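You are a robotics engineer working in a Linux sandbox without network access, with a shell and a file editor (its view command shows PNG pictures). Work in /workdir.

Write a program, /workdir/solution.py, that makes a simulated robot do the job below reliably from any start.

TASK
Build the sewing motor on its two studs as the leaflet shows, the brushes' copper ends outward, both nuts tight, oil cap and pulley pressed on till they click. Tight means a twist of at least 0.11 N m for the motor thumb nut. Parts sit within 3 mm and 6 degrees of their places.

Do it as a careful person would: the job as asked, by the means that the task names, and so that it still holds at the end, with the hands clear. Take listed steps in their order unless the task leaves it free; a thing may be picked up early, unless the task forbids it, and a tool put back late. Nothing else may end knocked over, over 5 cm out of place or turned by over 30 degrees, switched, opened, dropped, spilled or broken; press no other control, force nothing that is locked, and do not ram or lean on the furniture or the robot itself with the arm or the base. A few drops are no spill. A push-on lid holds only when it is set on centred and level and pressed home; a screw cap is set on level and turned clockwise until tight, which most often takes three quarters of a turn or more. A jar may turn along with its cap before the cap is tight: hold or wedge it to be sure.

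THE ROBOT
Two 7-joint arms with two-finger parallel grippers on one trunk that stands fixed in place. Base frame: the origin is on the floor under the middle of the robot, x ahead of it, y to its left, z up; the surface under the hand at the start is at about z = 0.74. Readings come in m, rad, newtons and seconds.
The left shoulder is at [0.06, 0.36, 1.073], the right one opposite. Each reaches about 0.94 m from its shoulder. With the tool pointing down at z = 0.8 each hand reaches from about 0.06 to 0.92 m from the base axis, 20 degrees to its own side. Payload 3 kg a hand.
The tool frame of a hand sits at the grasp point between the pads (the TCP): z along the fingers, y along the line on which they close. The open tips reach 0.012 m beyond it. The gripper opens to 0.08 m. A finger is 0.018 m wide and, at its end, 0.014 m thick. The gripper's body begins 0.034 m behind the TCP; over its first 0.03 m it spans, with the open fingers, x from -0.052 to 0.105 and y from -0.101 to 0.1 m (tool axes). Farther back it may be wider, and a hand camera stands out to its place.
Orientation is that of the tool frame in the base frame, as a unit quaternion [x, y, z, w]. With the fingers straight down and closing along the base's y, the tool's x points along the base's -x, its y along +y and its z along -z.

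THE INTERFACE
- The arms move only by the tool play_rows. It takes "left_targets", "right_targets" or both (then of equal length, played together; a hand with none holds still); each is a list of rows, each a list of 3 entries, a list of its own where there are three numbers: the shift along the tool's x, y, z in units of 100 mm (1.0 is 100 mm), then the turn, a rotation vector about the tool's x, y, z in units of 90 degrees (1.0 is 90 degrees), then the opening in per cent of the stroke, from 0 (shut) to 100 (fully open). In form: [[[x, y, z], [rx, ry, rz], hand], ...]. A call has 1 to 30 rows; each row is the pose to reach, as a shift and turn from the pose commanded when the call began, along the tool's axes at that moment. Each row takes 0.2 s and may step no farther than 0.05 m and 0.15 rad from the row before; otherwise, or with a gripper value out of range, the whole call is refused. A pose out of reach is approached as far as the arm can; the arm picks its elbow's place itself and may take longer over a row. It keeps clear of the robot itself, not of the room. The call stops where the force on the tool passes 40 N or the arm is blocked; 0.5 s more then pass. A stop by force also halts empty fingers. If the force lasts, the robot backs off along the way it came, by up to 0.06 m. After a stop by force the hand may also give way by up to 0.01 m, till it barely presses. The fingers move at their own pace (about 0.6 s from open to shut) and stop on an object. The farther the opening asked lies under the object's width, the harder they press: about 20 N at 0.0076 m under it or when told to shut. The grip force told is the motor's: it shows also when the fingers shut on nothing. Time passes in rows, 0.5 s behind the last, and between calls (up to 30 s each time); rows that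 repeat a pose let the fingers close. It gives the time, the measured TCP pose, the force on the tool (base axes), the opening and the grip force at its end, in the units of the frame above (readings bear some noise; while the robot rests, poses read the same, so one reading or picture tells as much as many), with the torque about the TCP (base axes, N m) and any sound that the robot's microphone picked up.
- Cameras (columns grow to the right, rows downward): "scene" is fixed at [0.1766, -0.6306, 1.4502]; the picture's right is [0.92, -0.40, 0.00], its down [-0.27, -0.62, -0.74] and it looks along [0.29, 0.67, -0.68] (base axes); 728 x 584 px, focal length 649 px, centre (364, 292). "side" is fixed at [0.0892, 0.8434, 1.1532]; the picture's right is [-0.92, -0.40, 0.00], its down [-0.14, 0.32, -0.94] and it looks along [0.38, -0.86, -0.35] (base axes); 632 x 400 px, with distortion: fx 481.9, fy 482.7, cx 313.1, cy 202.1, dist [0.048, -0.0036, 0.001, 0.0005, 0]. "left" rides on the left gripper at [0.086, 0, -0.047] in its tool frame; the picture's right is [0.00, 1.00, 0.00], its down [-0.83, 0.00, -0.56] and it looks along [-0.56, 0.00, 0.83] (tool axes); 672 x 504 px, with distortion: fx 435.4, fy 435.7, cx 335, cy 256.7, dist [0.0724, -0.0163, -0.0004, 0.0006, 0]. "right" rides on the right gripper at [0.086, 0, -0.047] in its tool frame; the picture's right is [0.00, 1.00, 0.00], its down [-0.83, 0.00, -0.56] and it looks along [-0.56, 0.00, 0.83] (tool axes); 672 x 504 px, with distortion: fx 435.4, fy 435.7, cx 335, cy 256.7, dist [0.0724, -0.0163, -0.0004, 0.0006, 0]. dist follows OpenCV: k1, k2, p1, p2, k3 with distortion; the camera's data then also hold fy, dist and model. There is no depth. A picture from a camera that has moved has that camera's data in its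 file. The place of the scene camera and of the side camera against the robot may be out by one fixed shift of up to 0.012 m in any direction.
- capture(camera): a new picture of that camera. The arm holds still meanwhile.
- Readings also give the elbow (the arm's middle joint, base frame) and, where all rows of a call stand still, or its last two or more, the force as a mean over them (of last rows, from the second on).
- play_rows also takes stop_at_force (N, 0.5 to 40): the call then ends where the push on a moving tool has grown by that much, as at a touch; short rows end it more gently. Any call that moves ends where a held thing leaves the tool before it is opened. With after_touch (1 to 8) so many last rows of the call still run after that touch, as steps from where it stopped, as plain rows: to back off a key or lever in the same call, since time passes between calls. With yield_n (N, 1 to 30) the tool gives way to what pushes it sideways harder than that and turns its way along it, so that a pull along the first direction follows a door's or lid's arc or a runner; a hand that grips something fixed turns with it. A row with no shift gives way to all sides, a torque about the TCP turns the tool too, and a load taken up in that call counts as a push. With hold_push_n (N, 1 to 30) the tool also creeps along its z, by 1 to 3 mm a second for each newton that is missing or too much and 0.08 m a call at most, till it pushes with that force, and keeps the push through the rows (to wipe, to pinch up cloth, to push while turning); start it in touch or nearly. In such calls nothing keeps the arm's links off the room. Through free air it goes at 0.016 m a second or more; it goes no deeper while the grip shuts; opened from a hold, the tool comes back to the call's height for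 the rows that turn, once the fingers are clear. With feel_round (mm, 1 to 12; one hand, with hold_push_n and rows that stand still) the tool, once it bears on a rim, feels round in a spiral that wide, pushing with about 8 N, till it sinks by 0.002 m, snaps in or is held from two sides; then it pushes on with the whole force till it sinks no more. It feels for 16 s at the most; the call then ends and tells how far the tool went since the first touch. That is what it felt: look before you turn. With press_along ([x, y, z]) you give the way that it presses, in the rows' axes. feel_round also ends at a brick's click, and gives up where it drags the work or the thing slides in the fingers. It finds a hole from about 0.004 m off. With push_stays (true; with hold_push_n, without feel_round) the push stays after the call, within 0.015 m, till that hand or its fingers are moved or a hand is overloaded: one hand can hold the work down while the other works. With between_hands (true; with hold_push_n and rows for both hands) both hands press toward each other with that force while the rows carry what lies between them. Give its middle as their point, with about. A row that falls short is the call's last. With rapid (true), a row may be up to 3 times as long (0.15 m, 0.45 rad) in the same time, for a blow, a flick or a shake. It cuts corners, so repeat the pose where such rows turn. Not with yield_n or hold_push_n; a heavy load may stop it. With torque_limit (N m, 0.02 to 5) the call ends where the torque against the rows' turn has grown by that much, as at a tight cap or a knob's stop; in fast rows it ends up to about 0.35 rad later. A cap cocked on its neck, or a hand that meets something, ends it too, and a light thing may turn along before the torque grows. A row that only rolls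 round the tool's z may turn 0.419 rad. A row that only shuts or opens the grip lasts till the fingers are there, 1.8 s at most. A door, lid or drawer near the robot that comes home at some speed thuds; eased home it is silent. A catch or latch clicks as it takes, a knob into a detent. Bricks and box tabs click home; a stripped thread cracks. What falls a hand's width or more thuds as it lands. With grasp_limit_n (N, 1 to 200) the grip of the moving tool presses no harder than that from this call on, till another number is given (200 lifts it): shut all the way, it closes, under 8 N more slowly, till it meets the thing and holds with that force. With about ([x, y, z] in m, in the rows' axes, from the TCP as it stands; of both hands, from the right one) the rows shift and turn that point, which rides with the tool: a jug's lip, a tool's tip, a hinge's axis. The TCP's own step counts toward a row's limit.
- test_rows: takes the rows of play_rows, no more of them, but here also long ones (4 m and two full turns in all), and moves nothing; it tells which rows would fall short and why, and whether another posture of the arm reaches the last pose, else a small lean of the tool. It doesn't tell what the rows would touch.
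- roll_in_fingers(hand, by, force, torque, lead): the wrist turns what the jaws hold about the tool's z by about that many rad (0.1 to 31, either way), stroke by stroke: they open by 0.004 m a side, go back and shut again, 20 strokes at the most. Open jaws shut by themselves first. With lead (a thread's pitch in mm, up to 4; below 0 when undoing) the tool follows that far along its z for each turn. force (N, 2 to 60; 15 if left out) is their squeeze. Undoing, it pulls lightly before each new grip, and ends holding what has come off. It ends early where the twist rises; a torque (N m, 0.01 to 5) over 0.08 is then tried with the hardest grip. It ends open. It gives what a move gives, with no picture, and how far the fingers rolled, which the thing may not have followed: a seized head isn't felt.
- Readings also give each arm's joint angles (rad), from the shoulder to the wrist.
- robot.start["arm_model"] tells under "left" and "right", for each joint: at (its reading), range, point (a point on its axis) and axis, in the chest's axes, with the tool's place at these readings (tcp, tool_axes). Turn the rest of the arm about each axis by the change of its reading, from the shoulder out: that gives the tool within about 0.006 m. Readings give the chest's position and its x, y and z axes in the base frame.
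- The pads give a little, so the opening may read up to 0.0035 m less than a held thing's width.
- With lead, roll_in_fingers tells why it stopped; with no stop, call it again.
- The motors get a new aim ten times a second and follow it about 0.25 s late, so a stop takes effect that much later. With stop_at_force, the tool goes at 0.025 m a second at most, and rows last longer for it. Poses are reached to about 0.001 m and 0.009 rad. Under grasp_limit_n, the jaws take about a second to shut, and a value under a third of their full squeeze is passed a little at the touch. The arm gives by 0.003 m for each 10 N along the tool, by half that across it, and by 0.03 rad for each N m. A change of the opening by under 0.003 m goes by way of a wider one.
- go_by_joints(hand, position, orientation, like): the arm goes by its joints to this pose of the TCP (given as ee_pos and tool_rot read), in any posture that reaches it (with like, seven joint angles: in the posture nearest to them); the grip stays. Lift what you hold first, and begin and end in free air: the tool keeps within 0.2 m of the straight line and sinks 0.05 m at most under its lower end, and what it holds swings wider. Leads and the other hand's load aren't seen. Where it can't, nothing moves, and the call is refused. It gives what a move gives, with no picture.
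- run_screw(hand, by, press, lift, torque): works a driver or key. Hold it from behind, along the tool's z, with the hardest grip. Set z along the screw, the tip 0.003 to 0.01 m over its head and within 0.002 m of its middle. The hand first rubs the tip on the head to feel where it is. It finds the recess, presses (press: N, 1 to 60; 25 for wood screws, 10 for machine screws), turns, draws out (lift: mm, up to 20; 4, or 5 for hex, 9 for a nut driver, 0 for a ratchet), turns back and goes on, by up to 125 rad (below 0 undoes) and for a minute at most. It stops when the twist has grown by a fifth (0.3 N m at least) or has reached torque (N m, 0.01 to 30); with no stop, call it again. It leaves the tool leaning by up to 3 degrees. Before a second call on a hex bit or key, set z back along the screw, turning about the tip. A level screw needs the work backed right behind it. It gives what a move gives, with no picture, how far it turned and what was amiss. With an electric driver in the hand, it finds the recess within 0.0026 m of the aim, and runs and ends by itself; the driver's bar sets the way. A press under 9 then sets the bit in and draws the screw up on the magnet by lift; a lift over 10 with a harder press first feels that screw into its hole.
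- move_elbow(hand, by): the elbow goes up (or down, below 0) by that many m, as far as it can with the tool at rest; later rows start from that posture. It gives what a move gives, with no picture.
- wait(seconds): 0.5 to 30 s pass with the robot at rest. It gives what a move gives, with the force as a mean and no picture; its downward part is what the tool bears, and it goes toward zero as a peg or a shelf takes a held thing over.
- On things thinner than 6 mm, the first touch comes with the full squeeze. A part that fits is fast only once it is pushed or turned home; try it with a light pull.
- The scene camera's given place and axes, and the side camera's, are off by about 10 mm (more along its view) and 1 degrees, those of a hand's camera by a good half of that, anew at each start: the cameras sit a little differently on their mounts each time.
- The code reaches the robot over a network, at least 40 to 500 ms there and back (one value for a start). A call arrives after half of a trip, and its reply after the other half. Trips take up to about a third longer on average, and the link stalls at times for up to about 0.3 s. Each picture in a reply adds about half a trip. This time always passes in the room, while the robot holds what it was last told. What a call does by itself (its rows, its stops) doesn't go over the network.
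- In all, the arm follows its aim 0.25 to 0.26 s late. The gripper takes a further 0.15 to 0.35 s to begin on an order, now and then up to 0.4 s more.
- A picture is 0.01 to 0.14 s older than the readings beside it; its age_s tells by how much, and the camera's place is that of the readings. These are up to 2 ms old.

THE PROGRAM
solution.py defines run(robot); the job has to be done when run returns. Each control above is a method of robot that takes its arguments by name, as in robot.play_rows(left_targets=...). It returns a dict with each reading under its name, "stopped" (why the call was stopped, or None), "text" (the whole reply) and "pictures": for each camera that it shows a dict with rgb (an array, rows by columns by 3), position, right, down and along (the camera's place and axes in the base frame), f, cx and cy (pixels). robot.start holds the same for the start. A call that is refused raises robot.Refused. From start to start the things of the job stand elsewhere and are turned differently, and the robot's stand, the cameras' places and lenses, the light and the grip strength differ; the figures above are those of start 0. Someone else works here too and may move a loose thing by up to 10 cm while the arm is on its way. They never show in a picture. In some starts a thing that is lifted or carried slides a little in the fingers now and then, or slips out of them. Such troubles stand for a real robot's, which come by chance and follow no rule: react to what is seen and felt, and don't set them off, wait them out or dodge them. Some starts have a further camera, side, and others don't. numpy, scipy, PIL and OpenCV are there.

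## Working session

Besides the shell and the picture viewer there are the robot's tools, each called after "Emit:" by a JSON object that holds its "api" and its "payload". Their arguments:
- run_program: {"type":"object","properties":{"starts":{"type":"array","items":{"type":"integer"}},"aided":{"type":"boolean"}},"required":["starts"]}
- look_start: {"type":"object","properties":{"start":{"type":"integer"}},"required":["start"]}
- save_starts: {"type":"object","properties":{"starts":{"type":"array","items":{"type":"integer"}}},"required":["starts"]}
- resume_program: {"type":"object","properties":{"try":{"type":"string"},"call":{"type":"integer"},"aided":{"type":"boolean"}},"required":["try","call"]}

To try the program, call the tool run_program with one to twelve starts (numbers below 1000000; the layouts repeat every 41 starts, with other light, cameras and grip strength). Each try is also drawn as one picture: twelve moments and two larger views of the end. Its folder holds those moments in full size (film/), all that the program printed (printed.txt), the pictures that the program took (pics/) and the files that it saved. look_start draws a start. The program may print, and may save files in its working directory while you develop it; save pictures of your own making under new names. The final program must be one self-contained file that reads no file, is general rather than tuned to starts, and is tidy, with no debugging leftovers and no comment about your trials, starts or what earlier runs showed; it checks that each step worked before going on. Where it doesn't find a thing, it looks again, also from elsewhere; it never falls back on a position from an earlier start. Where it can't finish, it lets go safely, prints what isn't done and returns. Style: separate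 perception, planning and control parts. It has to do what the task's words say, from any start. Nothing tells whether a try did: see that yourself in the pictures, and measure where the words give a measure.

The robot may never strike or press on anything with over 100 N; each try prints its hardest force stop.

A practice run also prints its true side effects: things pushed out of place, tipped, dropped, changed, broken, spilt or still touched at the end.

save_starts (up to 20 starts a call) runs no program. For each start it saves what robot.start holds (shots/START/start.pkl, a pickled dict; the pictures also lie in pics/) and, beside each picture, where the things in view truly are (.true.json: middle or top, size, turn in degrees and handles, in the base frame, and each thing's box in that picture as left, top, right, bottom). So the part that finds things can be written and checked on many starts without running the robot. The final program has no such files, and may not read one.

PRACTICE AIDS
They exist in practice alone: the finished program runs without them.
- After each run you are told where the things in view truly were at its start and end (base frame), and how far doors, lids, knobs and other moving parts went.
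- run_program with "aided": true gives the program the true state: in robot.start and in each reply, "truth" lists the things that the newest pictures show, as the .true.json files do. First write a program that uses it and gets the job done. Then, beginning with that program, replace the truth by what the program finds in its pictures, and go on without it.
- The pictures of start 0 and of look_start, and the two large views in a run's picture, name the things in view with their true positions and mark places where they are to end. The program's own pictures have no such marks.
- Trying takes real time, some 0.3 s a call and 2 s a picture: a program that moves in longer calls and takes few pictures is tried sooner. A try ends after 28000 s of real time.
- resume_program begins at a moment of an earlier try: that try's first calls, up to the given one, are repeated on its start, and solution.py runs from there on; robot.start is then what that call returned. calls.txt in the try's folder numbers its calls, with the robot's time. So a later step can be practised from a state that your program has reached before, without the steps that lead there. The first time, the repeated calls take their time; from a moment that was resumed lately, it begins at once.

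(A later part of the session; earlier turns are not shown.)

```bash
cd /workdir; cat src/g_room.py src/h_route.py src/k_arm.py
```

```text
# ======================================================================================
# Planning: clearance
# ======================================================================================

COLUMN, ARMS_APART = 0.105, 0.215


def polyline(*corners):
    return np.vstack([np.linspace(a, b, int(np.linalg.norm(np.subtract(a, b)) / 0.002)) for a, b in zip(corners, corners[1:])])


# The upper edges of the board and of the bins at its ends, in the board's frame.
RIMS = np.vstack([polyline(*[(*BOARD_HALF * corner, 0) for corner in [(1, 1), (1, -1), (-1, -1), (-1, 1), (1, 1)]])]
                 + [polyline(*[(BIN_FRONT + x, s * (BIN_SIDE + y), BIN_TOP - BOARD_Z) for x, y in [(0.25, 0), (0.01, 0), (0, 0.01), (0, 0.25)]])
                    for s in (1, -1)])


def box_gap(boxes, points):
    """How far the nearest of the points (tool frame) stays outside the boxes."""
    x, y, z = points[:, 0], np.abs(points[:, 1]), points[:, 2]
    (x0, y0, z0), (x1, y1, z1) = boxes.astype(points.dtype).transpose(1, 2, 0)[..., None]
    out = np.maximum(np.maximum(x0 - x, x - x1), np.maximum(z0 - z, z - z1))
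    return np.maximum(out, np.maximum(np.where(y0 > 0, y0, -1) - y, y - y1)).min(initial=np.inf)


class Room:
    """The board, the leaflet behind it, the space left to the bins and the walls, and the parts known so far."""

    def __init__(self):
        self.board = None
        self.leaflet = None
        self.parts = []
        self.berths = []

    def set_stand(self, stand):
        """The first of the berths, where parts sit on something of the board's own, is that of the armature in its stand."""
        self.berths.insert(0, Part(ARMATURE, stand.pose @ frame(Z * (stand.shape.high[2] - STAND_DEPTH)), on_peg=True))

    def lift(self, part):
        """Takes a part out of the room; the peg that it sat on stays."""
        self.parts.remove(part)
        if part.on_peg and part.kind is not ARMATURE:
            self.parts.append(Part(EMPTY_PEG, frame([*part.pose[:2, 3], BOARD_Z]), on_peg=True))
            self.berths.append(part)

    def put_back(self, part):
        """Enters a part that sits in its berth again."""
        self.parts = [other for other in self.parts if other.kind is not EMPTY_PEG
                      or np.linalg.norm(other.middle - part.middle) > 0.02] + [part]

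    def board_gap(self, points):
        """How far points lie outside the board's outline (below 0: within)."""
        return (np.abs(apply(inverse(self.board), points)[..., :2]) - BOARD_HALF).max(-1)

    def may_hold(self, point):
        """Whether a loose part may lie there."""
        return self.board_gap(point) < 0.11 and apply(inverse(self.board), point)[0] > TABLE_FRONT

    def parking(self, side):
        """Where the hand of that side (1: left) waits."""
        middle = 0 if self.board is None else side * self.board[1, 3]
        return np.array([0.35, side * min(0.66, middle + TABLE_HALF - 0.125), 1.13])

    def floor(self, points, spread=0.0):
        return np.where(self.board_gap(points) < spread, BOARD_Z, TABLE_Z)

    def edge_hinge(self, point):
        """The axis about which a thing at point tips off the nearest edge of the board."""
        local = apply(inverse(self.board), point)[:2]
        edge = np.argmax(np.abs(local) - BOARD_HALF)
        return np.cross(Z, self.board[:3, edge] * np.sign(local[edge]))

    def rest_pose(self, shape, R, xy, level=None):
        """The pose of a shape that is turned by R and set down with its middle over xy."""
        place = np.array([*xy[:2], 0])
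        place[2] = (level or self.floor(place)) - ((shape.points - shape.middle) @ R[2]).min()
        return frame(place - R @ shape.middle, R)

    def leaflet_gap(self, points):
        """How far points stay from the leaflet; while that isn't measured, it is given all the room it may need."""
        if self.leaflet is None:
            foot, half = self.board @ frame(X * (BOARD_HALF[0] + 0.01)), BOARD_HALF[1]
        else:
            foot, half = self.leaflet, LEAFLET_HALF
        local, z = apply(inverse(foot), points), points[..., 2]
        before = (z - TABLE_Z) * np.sin(LEAFLET_LEAN) - local[..., 0] * np.cos(LEAFLET_LEAN)
        return np.maximum(np.maximum(before, np.abs(local[..., 1]) - half), z - LEAFLET_TOP)

    def headroom(self, points):
        """How far points stay from the fixed things."""
        z = points[..., 2]
        if self.board is None:
            return z - LEAFLET_TOP
        local = apply(inverse(self.board), points)
        beyond = np.abs(local[..., 1]) - BIN_SIDE
        within = np.minimum(local[..., 0] - BIN_FRONT, beyond)
        bins = np.minimum(np.maximum(-within, z - BIN_TOP - np.clip(within - 0.025, 0, 0.04)), np.maximum(0.16 - beyond, z - BIN_TOP))
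        walls = TABLE_HALF - np.abs(local[..., 1])
        return np.min([self.leaflet_gap(points) - 0.006, bins, walls, z - self.floor(points, 1.5 * MM)], axis=0)

    def points(self, near, reach, ignore=()):
        """The surface points of the parts that come within reach of any of the places near."""
        clouds = [apply(p.pose, p.shape.skin) for p in self.parts if p not in ignore
                  and np.linalg.norm(near - p.middle, axis=-1).min() < reach + p.shape.radius]
        return np.vstack(clouds + [np.zeros((0, 3))]).astype(np.float32)

    def fixed_gap(self, poses, boxes):
        """For tool poses (n x 4 x 4): the room between the boxes of the hand and the fixed things."""
        corners = box_corners(boxes) @ poses[:, :3, :3].transpose(0, 2, 1) + poses[:, None, :3, 3]
        gap = np.minimum(self.headroom(corners), np.linalg.norm(corners[:, :, None, :2] - SHOULDERS, axis=-1).min(2) - COLUMN).min(1)
        for k in np.flatnonzero((corners[..., 2].min(1) < BIN_TOP + 0.02) & (gap > 0)):
            rims = apply(inverse(poses[k]) @ self.board, RIMS)
            gap[k] = min(gap[k], box_gap(boxes, rims[(np.abs(rims).max(1) < 0.21) & (rims[:, 2] < 0.04)]))
        return gap

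    def parts_gap(self, poses, boxes, ignore=()):
        """For tool poses: the room between the boxes of the hand and the parts, up to 0.03."""
        R, p = poses[:, :3, :3].astype(np.float32), poses[:, None, :3, 3].astype(np.float32)
        points = self.points(poses[:, :3, 3] - 0.07 * poses[:, :3, 2], 0.2, ignore)
        lowest = (box_corners(boxes) @ R.transpose(0, 2, 1) + p)[..., 2].min(1)
        return np.array([min(0.03, box_gap(boxes, (points[points[:, 2] > lowest[k] - 0.03] - p[k]) @ R[k])) for k in range(len(poses))])

    def hand_gap(self, poses, opening, load=None, ignore=()):
        """For tool poses: the room round the hand and its load (points in the tool frame)."""
        boxes = hand_boxes(opening, load)
        gap = self.fixed_gap(poses, boxes)
        return np.minimum(gap, self.parts_gap(poses, boxes, ignore)) if gap.min() > -0.002 else gap

    def arm_gap(self, chain, Q, ignore=()):
        """For postures Q: the room round the forearm and the wrist, which also keep off the other arm where it is parked."""
        centres, radii = chain.balls(Q)
        rim = centres[:, :, None] + radii[:, None, None] * unit([-Z, X - Z, X, Y - Z, -Y - Z])
        other = np.array([SHOULDERS[0] * [1, -chain.side], self.parking(-chain.side)[:2]])
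        apart = np.linalg.norm(centres[:, -2:, None, :2] - other, axis=-1).min((1, 2)) - ARMS_APART
        gap = np.minimum(self.headroom(rim).min((1, 2)), apart)
        tall = self.points(centres.reshape(-1, 3), radii.max() + 0.03, ignore)[::3]
        if len(tall):
            for k in range(len(Q)):
                gap[k] = min(gap[k], (np.linalg.norm(tall[:, None] - centres[k], axis=-1) - radii).min())
        return gap


# ======================================================================================
# Planning: routes and looks
# ======================================================================================

def line_between(A, B, count):
    """Poses evenly spread from A (left out) to B."""
    step = np.r_[B[:3, 3] - A[:3, 3], turn_vector(B[:3, :3] @ A[:3, :3].T)]
    return np.array([nudged(A, step * k / count) for k in range(1, count + 1)])


def nearest_on(path, pose):
    """The pose on a path of poses that is most like the given one."""
    fine = [path[0]] + [between for A, B in zip(path, path[1:]) for between in line_between(A, B, 24)]
    return min(fine, key=lambda other: np.linalg.norm((other - pose)[:3] * [0.05, 0.05, 0.05, 1]))


def dislike(arm, poses):
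    """An extra cost for the poses at which the arm has failed before, and a smaller one for others at those places."""
    cost = np.zeros(len(poses))
    for missed in arm.missed:
        apart = np.linalg.norm((poses - missed)[:, :3], axis=1)
        cost += (apart[:, 3] < 0.03) * (2 + 3 * (apart[:, :3].max(1) < 0.5))
    return cost


def swing_is_clear(room, arm, start, end):
    """Whether the arm can go by its joints from one posture to another."""
    Q = start + np.linspace(0, 1, 8 + int(12 * np.abs(end - start).max()))[:, None] * (end - start)
    poses = arm.chain.tools(Q)
    path = poses[:, :3, 3]
    chord = unit(path[-1] - path[0])
    along = np.clip((path - path[0]) @ chord, 0, np.linalg.norm(path[-1] - path[0]))
    if np.linalg.norm(path - path[0] - along[:, None] * chord, axis=1).max() > 0.17 or path[:, 2].min() < min(path[0, 2], path[-1, 2]) - 0.04:
        return False
    lowest = (box_corners(hand_boxes(arm.span, arm.load_points)) @ poses[:, 2, :3].T + path[:, 2]).min(0)
    under_way = np.minimum(*(np.linalg.norm((path - path[k])[:, :2], axis=1) for k in (0, -1))) > 0.02
    if np.any(under_way & (lowest < BOARD_Z + 0.058)):
        return False
    gap = room.hand_gap(poses, arm.span, arm.load_points)
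    least = np.clip(gap[[0, -1]] - 0.001, [-0.002, 0], 0.004) if lowest.min() > BOARD_Z + 0.1 else [0.004, 0.004]
    if np.any(gap < np.minimum(0.02, (least + 0.04 * np.abs(Q[:, None] - [start, end]).max(2)).min(1))):
        return False
    gap = room.arm_gap(arm.chain, Q)
    return gap.min() > min(0, gap[0] - 0.002)


def postures_over(arm, point):
    """Postures with the hand upright and high over a point, the easiest first."""
    Q, cost = arm.chain.postures(np.array([frame([*point[:2], 1.06], grip_axes(heading)) for heading in ANY_HEADING]), arm.joints)
    return list(Q[np.argsort(cost)[:np.isfinite(cost).sum()]])


def ways_up(room, arm, pose, posture):
    """The pose itself, and poses over it that the arm reaches from there in a straight line; each with its posture."""
    outward = unit((pose[:3, 3] - arm.chain.pivots[0]) * [1, 1, 0])
    found = [(pose, posture)]
    for rise in np.array([0.86, 0.895, 0.93, 0.99, 1.06, 1.13]) - pose[2, 3]:
        for reach in (0, 0.05, -0.05, 0.1) if rise > 0.01 else ():
            line = line_between(pose, shifted(pose, Z * rise + reach * outward), 10 if reach else 4)
            Q, ok = arm.chain.follows(line, posture)
            gap = room.hand_gap(np.array([pose, *line]), arm.span, arm.load_points) if ok.all() else None
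            if ok.all() and gap.min() > min(0.002, gap[0] - 0.002):
                found.append((line[-1], Q[-1]))
                break
    return found


def plan_route(room, arm, goal, posture):
    """Legs to the goal: (pose, None) goes straight, (pose, posture) goes by the joints."""
    def legs(up, down, via=()):
        return [(up[0], None)] * (up is not ups[0]) + list(via) + [down] + [(goal, None)] * (down is not downs[0])

    def effort(pair):
        heights = [end[0][2, 3] * (end is not ends[0]) for end, ends in zip(pair, (ups, downs))]
        return round(max(heights), 3), sum(heights)

    ups, downs = ways_up(room, arm, arm.aim, arm.joints), ways_up(room, arm, goal, posture)
    for up, down in sorted(itertools.product(ups, downs), key=effort):
        if swing_is_clear(room, arm, up[1], down[1]):
            return legs(up, down)
    middles = [(ups[-1][1] + downs[-1][1]) / 2 - lift * np.eye(7)[1] for lift in (0, 0.12, 0.25)]
    for via in middles + postures_over(arm, arm.aim[:3, 3]) + postures_over(arm, goal[:3, 3]):
        up = first(up for up in ups if swing_is_clear(room, arm, up[1], via))
        down = up and first(down for down in downs if swing_is_clear(room, arm, via, down[1]))
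        if down:
            return legs(up, down, [(arm.chain.tools(via[None])[0], via)])
    raise Trouble("no clear way for the %s arm" % arm.side)


def pose_that_sees(point, distance, heading, slant):
    """The tool pose whose camera sees point from distance, looking slant away from straight down."""
    R = grip_axes(heading, CAMERA_PITCH - slant)
    return frame(point - R @ (CAMERA_MOUNT[:3, 3] + distance * CAMERA_MOUNT[:3, 2]), R)


def open_sides(room, part, distance, slant, views):
    """The headings from which a slanted look shows most of a part, and sides of it that the views don't show yet."""
    headings, core, merits = np.arange(0, 360, 30) * DEG, apply(part.pose, part.shape.core[::2]), []
    for heading in headings:
        eye = (pose_that_sees(part.middle, distance, heading, slant) @ CAMERA_MOUNT)[:3, 3]
        shown = in_sight(eye, core, screens_for(room, part))
        lines = shown[:, None] + np.geomspace(0.02, 1, 12)[:, None] * (eye - shown)[:, None]
        alike = max([unit(eye - part.middle) @ unit(view.eye - part.middle) for view in views], default=0)
        merits.append(np.sum(room.headroom(lines).min(1, initial=1) > -0.003) / len(core) - 2.5 * max(alike - 0.55, 0))
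    return headings[np.array(merits) > max(merits) - 0.15]


def first_clear(room, arm, poses, costs, margin=0.015):
    """The cheapest of the poses that the arm reaches with room to spare: (cost, pose, posture) or None."""
    poses = np.array(poses)
    Q, cost = arm.chain.postures(poses, arm.joints)
    cost = cost + costs + dislike(arm, poses)
    for k in np.argsort(cost)[:np.isfinite(cost).sum()]:
        if room.hand_gap(poses[k:k + 1], arm.span, arm.load_points)[0] > margin and room.arm_gap(arm.chain, Q[k:k + 1])[0] > 0.005:
            return cost[k], poses[k], Q[k]
    return None


def plan_look(room, arm, point, distance, headings, slant=0.0):
    """A look at point, as near to the wish as the arm allows: (cost, pose, posture) or None."""
    for turns, slants, backs in (((0,), (0,), (0,)), ((0, -25, 25), (0, -15, 15), (0, 0.04)),
                                 ((0, -50, 50, -90, 90, 135, -135, 180), (0, -20, 20, 35), (0, 0.05, 0.12))):
        options = list(itertools.product(headings, turns, slants, backs))
        poses = [pose_that_sees(point, distance + back, heading + t * DEG, slant + s * DEG) for heading, t, s, back in options]
        found = first_clear(room, arm, poses, [abs(t) / 25 + abs(s) / 12 + back / 0.04 for _, t, s, back in options])
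        if found:
            return found
    return None


# ======================================================================================
# Control: one arm
# ======================================================================================

class Load:
    """What a hand holds: its kind, its pose in the tool frame, and the width between the pads."""

    def __init__(self, kind, in_hand, width):
        self.kind, self.shape, self.in_hand, self.width = kind, kind.shape, in_hand, width


class Arm:
    """Moves one arm, and keeps its last readings, the pose it was told (aim) and what it holds.

    While the hand is close to something, way_out has the opening and the pose that take it clear again.
    """

    def __init__(self, robot, side):
        self.robot, self.side = robot, side
        self.chain = Chain(robot.start["arm_model"][side], np.array(robot.start["chest position"]))
        self.camera = Camera(side)
        self.load = self.way_out = None
        self.parked = False
        self.heard = ""
        self.missed = []
        self.read(robot.start)
        self.aim = self.pose
        self.opening = min(self.width, FULL_OPENING)

    def read(self, reply):
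        self.pose = frame(reply[self.side + "_ee_pos"], Rotation.from_quat(reply[self.side + "_tool_rot"]).as_matrix())
        self.joints = np.array(reply[self.side + "_joint angles"])
        self.force = np.array(reply.get(self.side + "_mean force", reply[self.side + "_force"]))
        self.width = reply[self.side + "_width"]
        self.stopped = reply.get("stopped")
        self.heard += "".join(line for line in reply.get("text", "").splitlines() if line.startswith("heard"))

    def check_load(self):
        load = self.load
        if load and (self.width < 0.002 or "left the tool" in (self.stopped or "")):
            self.grip(min(load.width + 0.004, FULL_OPENING))
            raise Slipped("the %s slipped out" % load.kind.name, self.pose[:3, 3])

    @property
    def span(self):
        """The opening to reckon with for clearance."""
        return self.width if self.load else self.opening

    @property
    def load_points(self):
        return apply(self.load.in_hand, self.load.shape.points) if self.load else None

    def play(self, rows, **options):
        """Plays rows of (pose, opening); True if they all ran."""
        base = inverse(self.aim)
        targets = [[list((base @ pose)[:3, 3] / 0.1), list(turn_vector((base @ pose)[:3, :3]) / (np.pi / 2)),
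                    float(np.clip(100 * opening / FULL_OPENING, 0, 100))] for pose, opening in rows]
        path = [self.aim] + [pose for pose, _ in rows]
        try:
            self.read(self.robot.play_rows(**{self.side + "_targets": targets}, **options))
        except self.robot.Refused as refusal:
            raise Trouble("the %s arm refused a move: %s" % (self.side, refusal))
        self.aim, self.opening = rows[-1]
        self.parked = False
        if self.stopped:
            self.aim = nearest_on(path, self.pose)
        distance, angle = gap_between(self.aim, self.pose)
        astray = np.linalg.norm(self.force) < 4 and (distance > 0.004 or angle > 0.03)
        if astray:
            self.aim = self.pose
        self.check_load()
        return not (self.stopped or astray)

    def move(self, target, pace=0.045, rest=0, opening=None, **options):
        """Goes straight to target in rows of pace metres, then rests for some rows; True if it got there."""
        opening = self.opening if opening is None else opening
        distance, angle = gap_between(self.aim, target)
        line = line_between(self.aim, target, int(max(1, np.ceil(distance / pace), np.ceil(angle / 0.14))))
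        rows = [(pose, opening) for pose in line] + [(target, opening)] * rest
        return all(self.play(rows[k:k + 30], **options) for k in range(0, len(rows), 30))

    def go(self, target, **options):
        if not self.move(target, **options):
            raise Trouble("the %s arm didn't get there (%s)" % (self.side, self.stopped or "out of reach"))

    def shift(self, by, height):
        """Shifts the tool sideways by most of that, and to a height. The arm follows no step under a millimetre, hence the hop."""
        goal = frame([*(self.aim[:2, 3] + 0.75 * by[:2]), height], self.aim[:3, :3])
        return self.play([(shifted(goal, Z * 0.0025), self.opening), (goal, self.opening)], stop_at_force=5)

    def grip(self, opening):
        if opening > 0:
            self.load = None
        self.play([(self.aim, opening)])

    def wait(self, seconds=0.5):
        self.read(self.robot.wait(seconds=seconds))
        self.check_load()

    def withdraw(self):
        """Takes the hand clear of what it was working on."""
        if self.way_out:
            opening, pose = self.way_out
            if not self.load and abs(self.opening - opening) > 1e-4:
                self.grip(opening)
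            self.way_out = None
            self.move(pose, pace=0.015)

    def swing(self, pose, joints, splits=2):
        """Goes by the joints; where the robot doesn't take that, in halves, and at last in straight pieces."""
        try:
            self.read(self.robot.go_by_joints(hand=self.side, position=list(pose[:3, 3]), like=list(joints),
                                              orientation=list(Rotation.from_matrix(pose[:3, :3]).as_quat())))
        except self.robot.Refused:
            if not splits:
                self.go(pose)
                return
            middle = (self.joints + joints) / 2
            self.swing(self.chain.tools(middle[None])[0], middle, splits - 1)
            self.swing(pose, joints, splits - 1)
            return
        self.parked = False
        self.aim = self.pose if self.stopped else pose
        self.check_load()
        if self.stopped:
            raise Trouble("the %s arm was stopped on its way (%s)" % (self.side, self.stopped))

    def travel(self, room, goal, posture, opening=None):
        """Goes to goal by a route that keeps clear of the room; empty fingers end at the given opening."""
        if opening is not None and opening < self.opening - 1e-4:
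            self.grip(opening)
        try:
            for pose, joints in plan_route(room, self, goal, posture):
                self.go(pose) if joints is None else self.swing(pose, joints)
        except Slipped:
            raise
        except Trouble:
            self.missed.append(goal)
            raise
        if opening is not None and opening > self.opening + 1e-4:
            self.grip(opening)

    def park(self, room):
        """Swings out to its own side, where the other arm doesn't come."""
        if not self.parked:
            places = [room.parking(self.chain.side) - Y * self.chain.side * inward for inward in (0, 0.07)]
            poses = [frame(place, grip_axes(heading * DEG)) for place in places for heading in range(0, 360, 45)]
            found = first_clear(room, self, poses, 2 * (np.arange(len(poses)) // 8))
            if not found:
                raise Trouble("no place to park the %s arm" % self.side)
            self.travel(room, *found[1:])
            self.parked = True

    def look(self):
        """A picture, once the arm has come to rest."""
        self.wait()
        picture = self.robot.capture(camera=self.side)["pictures"][self.side]
        return View(picture, self.camera, self.pose[:3, 3], self.width)
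```

```bash
cd /workdir; cat dev/lg.sh; bash dev/lg.sh 037_start210 100 175 230
```

```text
#!/bin/bash
# lg.sh RUN from to [width]: log lines of calls from..to
f=$(ls -d /workdir/runs/$1* | tail -1)/log.txt
awk -v a=$2 -v b=$3 '{ if (match($0,/^\[ *[0-9]+/)) n=substr($0,2,RLENGTH-1)+0; if (n>=a && n<=b) print }' $f | sed -e 's/stopped ([a-z]* hand): //' -e 's/  */ /g' -e 's/\[ /[/g' -e 's/ \]/]/g' -e 's/ T \[[^]]*\]//' -e 's/FORCE.*measured one/FORCE/' -e 's/play_rows //' -e 's/ (the readings are from.*//'| cut -c1-${4:-170}
[101 179] seated bearing bush at [416.2 79.9 32.2] tilt 1 yaw 29 m0.49 truth-[-0.2 0.1 -0.2] tilt0 off [0.1 -0.1 0.2]
[101 179] == lower wick real 511
[101 179] plan right oil wick lean 0 head -135 c0.8 open+14 
[105 184] resight oil wick at [329.5 275.9 9.4] tilt 0 yaw 0 m0.73 truth-[0.5 0.1 -0.4] tilt0 moved [-0.2 -0.2 -0.]
[114 194] gripped w26.7 in hand [1.3 0. 14.3] vs [1.3 -0.6 14.9] m0.42 grip 37.9 truth-[-0.1 -0.3 -0.] tilt0
[118 199] load m0.36 w26.7 SLID [-0. 0. 0.5] 0.0 deg truth-[-0.2 -0.4 -0.2] tilt0
[118 199] miss(tool) [0.3 -0.3] z187.5 pose-aim [-0.4 0.2 -0.2] base [416.1 80.2] 28.71 m0.54 F [-0.16 0.04 0.13]
[120 206] pushed True in 1 short -0.6 F [0.3 -0.3 0.3]
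[122 207] load m0.37 w26.7 truth-[-0.2 -0.1 0.3] tilt0
[122 207] miss(tool) [0.3 -0.3] z58.0 pose-aim [-0.5 0.3 0.5] base [416. 80.] 28.49 m0.43 F [0.02 0.1 -0.01]
[125 210] load m0.37 w26.7 truth-[0.2 0.3 0.4] tilt0
[125 210] miss(tool) [-0.1 -0.2] z57.9 pose-aim [-0.2 0.3 0.6] base [415.9 79.8] 28.56 m0.46 F [-0.06 0.15 0.11]
[130 216] seated oil wick at [416.2 80. 35.4] tilt 1 yaw 29 m0.69 truth-[-0.2 0. -0.4] tilt0 off [0. -0.1 0.4]
[130 216] == brush plate real 564
[130 216] > examine brush plate at [258.7 426. 5.] tilt 16 yaw 23 m0.56 truth-[0.3 -0. -0.] tilt16 []
[131 216] REFUSED go_by_joints it found no way there; nothing moved {'position': array([0.29, 0.41, 0.88]), 'like': array([1.25, 1.12, 0.02, 0.79, 0.05, 1.22, -1.38]), 'orientation': array([0.97, -0.26, -0.03, -0.01])}
[133 219] REFUSED go_by_joints it found no way there; nothing moved {'position': array([0.29, 0.41, 0.88]), 'like': array([1.25, 1.12, 0.02, 0.79, 0.05, 1.22, -1.38]), 'orientation': array([0.97, -0.26, -0.03, -0.01])}
[135 220] REFUSED go_by_joints it found no way there; nothing moved {'position': array([0.29, 0.41, 0.88]), 'like': array([1.25, 1.12, 0.02, 0.79, 0.05, 1.22, -1.38]), 'orientation': array([0.97, -0.26, -0.03, -0.01])}
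[136 223] the right arm didn't get there (out of reach)
[144 235] identify 2 brush plate at [258.5 426.3 5.] tilt 16 yaw 23 m0.54 truth-[0.5 -0.3 0.] tilt16 moved [-0.2 0.2 -0.1]
[144 235] plan left brush plate lean 30 head 157 c5.2 open+12 PUT lean 44 tilt 0 at [501.9 -118.7]
[148 247] resight brush plate at [259.1 426.1 5.] tilt 16 yaw 23 m0.65 truth-[-0.1 -0.1 0.] tilt16 moved [0.6 -0.2 0.]
[154 254] gripped w67.2 in hand [-8.4 -0.2 12.2] vs [-8.5 -0.3 12.3] m0.53 grip 37.4 truth-[-0.1 -0.2 -0.2] tilt16
[155 255] > set_down
[155 255] brush plate: no clear way for the left arm
[155 255] > set_down
[155 255] brush plate: no clear way for the left arm
[155 255] > set_down
[155 255] brush plate: no clear way for the left arm
[155 255] > set_down
[155 255] brush plate: no clear way for the left arm
[155 255] > set_down
[155 255] brush plate: no clear way for the left arm
[155 255] > set_down
[155 255] brush plate: no clear way for the left arm
[155 255] > set_down
[155 255] no clear way for the left arm
[155 255] > set_down
[155 255] no clear way for the left arm
[155 255] > set_down
[155 255] no clear way for the left arm
[155 255] Not done: the brush plate isn't fitted; the first brush isn't fitted; the second brush isn't fitted; the field stack isn't fitted; the armature isn't fitted; the fan isn't fitted; the thrust washer isn't fitted; the uppe
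[155 255] END real 624 cpu 94
[159 255] true oil cap [-230.7 -312.6 5.] tilt 0 yaw 77
[159 255] true carbon brush [201.7 179.9 6.] tilt 0 yaw -86
[159 255] true carbon brush [142.2 370.2 6.] tilt 0 yaw -75
[159 255] true bearing bush [192.4 148.5 7.] tilt 0 yaw -6
[159 255] true felt oil wick [-160.4 -112.6 9.] tilt 0 yaw -119
[159 255] true stud sleeve [-191.3 -168.7 9.] tilt 0 yaw -119
[159 255] true stud sleeve [-220.3 -221.2 9.] tilt 0 yaw -119
[159 255] true cooling fan [-60.9 -97.8 10.] tilt 0 yaw -119
[159 255] true thrust washer [-94.7 -159.1 11.] tilt 0 yaw -119
[159 255] true upper end shield [-130.8 -243.2 12.] tilt 0 yaw -119
[159 255] true armature [225.4 289. 17.] tilt 90 yaw 117
[159 255] true field stack [-101.6 149.5 21.] tilt 16 yaw 126
[159 255] true bearing bush [-0.2 -0. 32.] tilt 0 yaw -83
[159 255] true felt oil wick [-0.2 -0. 35.] tilt 0 yaw -135
[159 255] true brush plate [29.3 378.8 45.] tilt 17 yaw -6
[159 255] true lower end shield [-0.2 -0. 73.] tilt 0 yaw 0
```

```bash
cd /workdir; cat dev/hooks.py; ls runs/037_start210/state; cat dev/lk.py
```

```text
# ---------------------------------------------------------------- development hooks
import pickle, time, os, traceback, sys, builtins
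cv2.setNumThreads(1)
np.set_printoptions(precision=2, suppress=True, linewidth=220)
G = globals()
class D:
    calls = 0; clock = 0; truth = []; looks = 0; tag = ''; bench = None; last = None; t0 = time.time(); limit = 6000
def print(*a):
    with open('log.txt', 'a') as f: builtins.print('[%4d %4.0f]' % (D.calls, D.clock), *a, file=f)
def _named():
    out = {}
    for k, v in G.items():
        if isinstance(v, type) and v.__module__ == D.__module__: out[k] = v
        if isinstance(v, Kind):
            out[k] = v; out[k + '.shape'] = v.shape
        if k in ('UP', 'DOWN', 'ON_X', 'ON_X_TOO', 'ON_Y'): out[k] = v
    return out
def dump(obj, path):
    ids = {id(v): k for k, v in _named().items()}
    class P(pickle.Pickler):
        def persistent_id(s, o): return 'robot' if isinstance(o, Spy) else ids.get(id(o))
    with open(path, 'wb') as f: P(f).dump(obj)
def undump(path, robot=None):
    names = dict(_named(), robot=robot)
    class U(pickle.Unpickler):
        def persistent_load(s, k): return names[k]
    return U(open(path, 'rb')).load()
class Spy:
    def __init__(s, r): s.r = r; s.start = r.start; s.Refused = r.Refused
    def __getattr__(s, n):
        f = getattr(s.r, n)
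        def g(**k):
            D.calls += 1
            if time.time() - D.t0 > D.limit: print('REAL TIME OUT'); raise SystemExit
            try: r = f(**k)
            except s.Refused as e:
                print('REFUSED', n, e, {a: np.array(b) for a, b in k.items() if a in ('position', 'orientation', 'like')}); raise
            D.clock = r.get('clock', D.clock)
            if 'left_width' in r: D.last = r
            if r.get('truth'): D.truth = r['truth']
            extra = [l for l in r['text'].split('\n') if l and not l.startswith(('stops so far', 'left', 'right', 'chest', 'clock', 'stopped', 'truth', 'taken', 'head pan')) and n != 'capture']
            h = k.get('hand') or ('left' if 'left_targets' in k else 'right')
            if 'torque_limit' in k:
                if r.get('stopped') or k['torque_limit'] > 0.08 or len(k[h + '_targets']) != 10:
                    print('    ~ limit %.3f rows %d' % (k['torque_limit'], len(k[h + '_targets'])), (r.get('stopped') or 'ran')[:18], 'w%.1f' % (1e3 * r[h + '_width']), 'g%.1f' % r[h + '_grasp_force'], 'T', np.array(r[h + '_wrist_torque']), 'F', np.array(r[h + '_force']), *extra, [(mm(t['centre'])[2], t.get('yaw')) for t in D.truth if 'nut' in t['name'] and np.linalg.norm(np.array(t['centre']) - r[h + '_ee_pos']) < 0.03])
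            elif r.get('stopped') or extra:
                print('    .', n, 'z%.1f' % (1e3 * (r[h + '_ee_pos'][2] - BOARD_Z)), 'F', np.array(r[h + '_force']), 'T', np.array(r[h + '_wrist_torque']), (r.get('stopped') or '')[:150].replace('the commanded pose now', '').replace('the force on the tool changed by as much as was asked', 'FORCE')[:110], *extra)
            return r
        return g
def wrapf(owner, name, before=None, after=None):
    f = owner[name] if isinstance(owner, dict) else getattr(owner, name)
    def g(*a, **k):
        if before: before(*a, **k)
        r = f(*a, **k)
        if after: after(r, *a, **k)
        return r
    owner.__setitem__(name, g) if isinstance(owner, dict) else setattr(owner, name, g)
def mm(v): return np.round(np.array(v) * 1e3, 1)
def lean(T): return np.arctan2(T[2, 0], -T[2, 2]) / DEG
def terr(part):
    key = {'thumb nut': 'nut', 'upper shield': 'upper end', 'motor base': 'lower end', 'oil wick': 'wick'}.get(part.kind.name, part.kind.name)
    c = [t for t in D.truth if key in t['name']]
    if not c: return ''
    t = min(c, key=lambda t: np.linalg.norm(t['centre'] - part.middle))
    return 'truth-%s tilt%d' % (mm(t['centre'] - part.middle), t['tilt'])
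def desc(p): return 'None' if p is None else '%s at %s tilt %.0f yaw %.0f m%.2f %s' % (p.kind.name, mm(p.middle - Z * BOARD_Z), tilt_of(p.pose) / DEG, yaw_of(p.pose) / DEG, p.merit, terr(p))
def saved_look(v, arm):
    D.looks += 1; os.makedirs('looks', exist_ok=True)
    b = D.bench
    dump(dict(png=cv2.imencode('.png', v.rgb)[1], f={k: x for k, x in v.__dict__.items() if k not in ('rgb', 'usable')}, load=arm.load, room=b.room, motor=b.motor, truth=D.truth, tag=D.tag, aim=arm.aim), 'looks/%04d.pkl' % D.calls)
wrapf(Arm, 'look', after=saved_look)
wrapf(Bench, '__init__', before=lambda s, r: setattr(D, 'bench', s))
wrapf(Bench, 'survey', after=lambda r, s, *a: [print('  found', desc(p)) for p in s.room.parts if not p.on_peg])
wrapf(Bench, 'refresh', before=lambda s, v, *a, **k: setattr(D, 'before', s.loose()), after=lambda r, s, v, *a, **k: print('  refresh', len(v), 'views:', 'missing', [k.name for k in s.missing()], 'new', [desc(p) for p in s.loose() if p not in D.before]))
def at_attempt(s, step):
    D.tag = step.name; os.makedirs('state', exist_ok=True); dump(s.bench, 'state/%d.pkl' % D.calls); print('==', step.name, 'real %.0f' % (time.time() - D.t0))
wrapf(Builder, 'attempt', before=at_attempt)
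wrapf(G, 'plan_step', after=lambda p, *a: print('  plan', p.arm.side, p.part.kind.name, 'lean %.0f head %.0f c%.1f open+%.0f' % (lean(p.pick.pose), yaw_of(p.pick.pose) / DEG, p.pick.cost, 1e3 * (p.pick.opening - p.hold.width)), 'SKEW' * p.hold.askew, 'PUT lean %.0f tilt %.0f at %s' % (lean(p.put.pose), tilt_of(p.down) / DEG, mm(p.down[:2, 3])) if p.put else ''))
wrapf(Bench, 'examine', before=lambda s, p, *a: print('  > examine', desc(p), [k.name for x in a for k in x]))
wrapf(G, 'identify', after=lambda r, room, v, k, p: print('  identify', len(v), desc(r), 'TUMBLED' * (r is not None and not isinstance(r, Sighting)), 'moved', mm(r.middle - p.middle) if r else ''))
wrapf(G, 'resight', after=lambda r, room, v, p, *a: print('  resight', desc(r), 'moved', mm(r.middle - p.middle) if r else ''))
wrapf(G, 'measure_gripped', after=lambda r, v, p, *a: print('  gripped w%.1f' % (v.opening * 1e3), 'in hand', mm(r[:3, 3]), 'vs', mm((inverse(v.tool) @ p.pose)[:3, 3]), 'm%.2f' % edge_merit([v], Part(p.kind, v.tool @ r)), 'grip', D.last[v.camera.side + '_grasp_force'], terr(Part(p.kind, v.tool @ r))))
wrapf(G, 'measure_load', after=lambda r, v, l, sc=(): print('  load m%.2f' % edge_merit([v], Part(l.kind, v.tool @ r), sc), 'w%.1f' % (v.opening * 1e3), '' if r is l.in_hand else 'SLID %s %.1f deg' % (mm(apply(r, l.shape.middle) - apply(l.in_hand, l.shape.middle)), slide_between(l.shape, r, l.in_hand)[1] / DEG), terr(Part(l.kind, v.tool @ r))))
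wrapf(Builder, 'sight_motor', after=lambda r, s, arm, st: print('  miss(tool)', mm(r[0] @ arm.aim[:3, :3])[:2], 'z%.1f' % mm(arm.pose[2, 3] - BOARD_Z), 'pose-aim', mm((arm.pose - arm.aim)[:3, 3] @ arm.aim[:3, :3]), 'base', mm(s.motor.base.pose[:2, 3]), '%.2f' % (yaw_of(s.motor.base.pose) / DEG), 'm%.2f' % D.base_merit, '' if r[1] else 'UNSEEN', 'F', arm.force))
def _base_merit(r, v, m, load=None): D.base_merit = edge_merit([v], m.base, [p for p in m.parts[1:] if p.shape.radius > 0.016] + held_part(v, load))
wrapf(G, 'measure_motor', after=_base_merit)
for n in ('find_motor', 'look_near', 'look_everywhere', 'doubt', 'examine_look_alikes'): wrapf(Bench, n, before=lambda *a, n=n: print('  >', n))
for n in ('drive_home', 'round_nut', 'uncover', 'set_down', 'let_go'): wrapf(Builder, n, before=lambda *a, n=n: print('  >', n))
def guarded(owner, name):
    f = getattr(owner, name)
    def g(*a, **k):
        try: return f(*a, **k)
        except Trouble: raise
        except Exception:
            print('BUG', traceback.format_exc()); raise Trouble('bug')
    setattr(owner, name, g)
for n in ('attempt', 'recover', 'uncover'): guarded(Builder, n)
guarded(Bench, 'look_everywhere'); guarded(Bench, 'examine_look_alikes')
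def _push(arm, height, *a, f=Builder.push_home, **k):
    n = D.calls; r = f(arm, height, *a, **k); print('  pushed', r, 'in', D.calls - n, 'short %.1f' % mm(arm.pose[2, 3] - height), 'F', arm.force); return r
Builder.push_home = staticmethod(_push)
wrapf(G, 'measure_seated', after=lambda r, v, m, st: print('  seated', desc(r), 'off', mm(r.pose[:3, 3] - m.seat(st)[:3, 3])))
_run = run
def run(robot):
    t0 = time.time(); spy = Spy(robot)
    try:
        if robot.start['clock'] > 0:
            d, n = open('/workdir/dev/resume.txt').read().split()[:2]
            D.calls = int(n); D.bench = bench = undump('/workdir/runs/%s/state/%s.pkl' % (d, n), spy)
            if 'experiment' in G: experiment(bench)
            else: build(bench)
        else: _run(spy)
    except (Exception, SystemExit): print(traceback.format_exc())
    print('END real %.0f cpu %.0f' % (time.time() - t0, time.process_time()))
    try: final_looks(spy)
    except (Exception, SystemExit): print(traceback.format_exc())
    builtins.print(open('log.txt').read().split('] END')[0].split('\n')[-2][:150])
def final_looks(spy):
    D.limit += 600
    if not spy.start.get('truth'): return
    seen = {}
    for c in spy.start['pictures']:
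        for t in spy.capture(camera=c).get('truth', []): seen[t['name'], tuple(t['centre'])] = t
    b = D.bench.motor.base.pose
    for t in sorted(seen.values(), key=lambda t: t['centre'][2]): print('  true', t['name'], mm(apply(inverse(b), t['centre'])), 'tilt', t['tilt'], 'yaw %.0f' % wrap(t['yaw'] - yaw_of(b) / DEG, 360))
101.pkl
130.pkl
58.pkl
# loads looks of dev runs
exec(open('/workdir/dev/p0.py').read())
run=None
_h=open('/workdir/dev/hooks.py').read()
exec(_h[:_h.index('def saved_look')].replace("def print(*a)","def _p(*a)").replace('precision=2','precision=4'))
def rdir(r): return sorted(glob.glob('/workdir/runs/%s*'%r))[-1]
def look(r,n):
    d=undump('%s/looks/%04d.pkl'%(rdir(r),n)); v=View.__new__(View); v.__dict__.update(d['f']); v.rgb=cv2.imdecode(d['png'],1); v.mask_fingers()
    for k in ('load','room','motor','truth','tag','aim'): setattr(v,k,d[k])
    D.truth=v.truth
    return v
def looks(r): return sorted(int(os.path.basename(f)[:4]) for f in glob.glob(rdir(r)+'/looks/*.pkl'))
def items(v):
    out=[(p.shape,p.pose) for p in (v.motor.parts if v.motor else [])]
    return out+([(v.load.shape,v.tool@v.load.in_hand)] if v.load else [])
def raw(v,gamma=0.7): return (255*(v.rgb/255.)**gamma).astype(np.uint8)
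if __name__=='__main__' and len(sys.argv)>2 and sys.argv[0].endswith('lk.py'):
    ims=[]
    for a in sys.argv[2:]:
        v=look(sys.argv[1],int(a.rstrip('o'))); im=draw(v,items(v)) if a.endswith('o') else raw(v)
        im=np.ascontiguousarray(im); cv2.putText(im,a+' '+v.tag,(5,20),0,0.6,(255,255,0),2); ims.append(im)
    sheet(ims,2 if len(ims)<=4 else 3,1.0 if len(ims)<=4 else 0.75)
```

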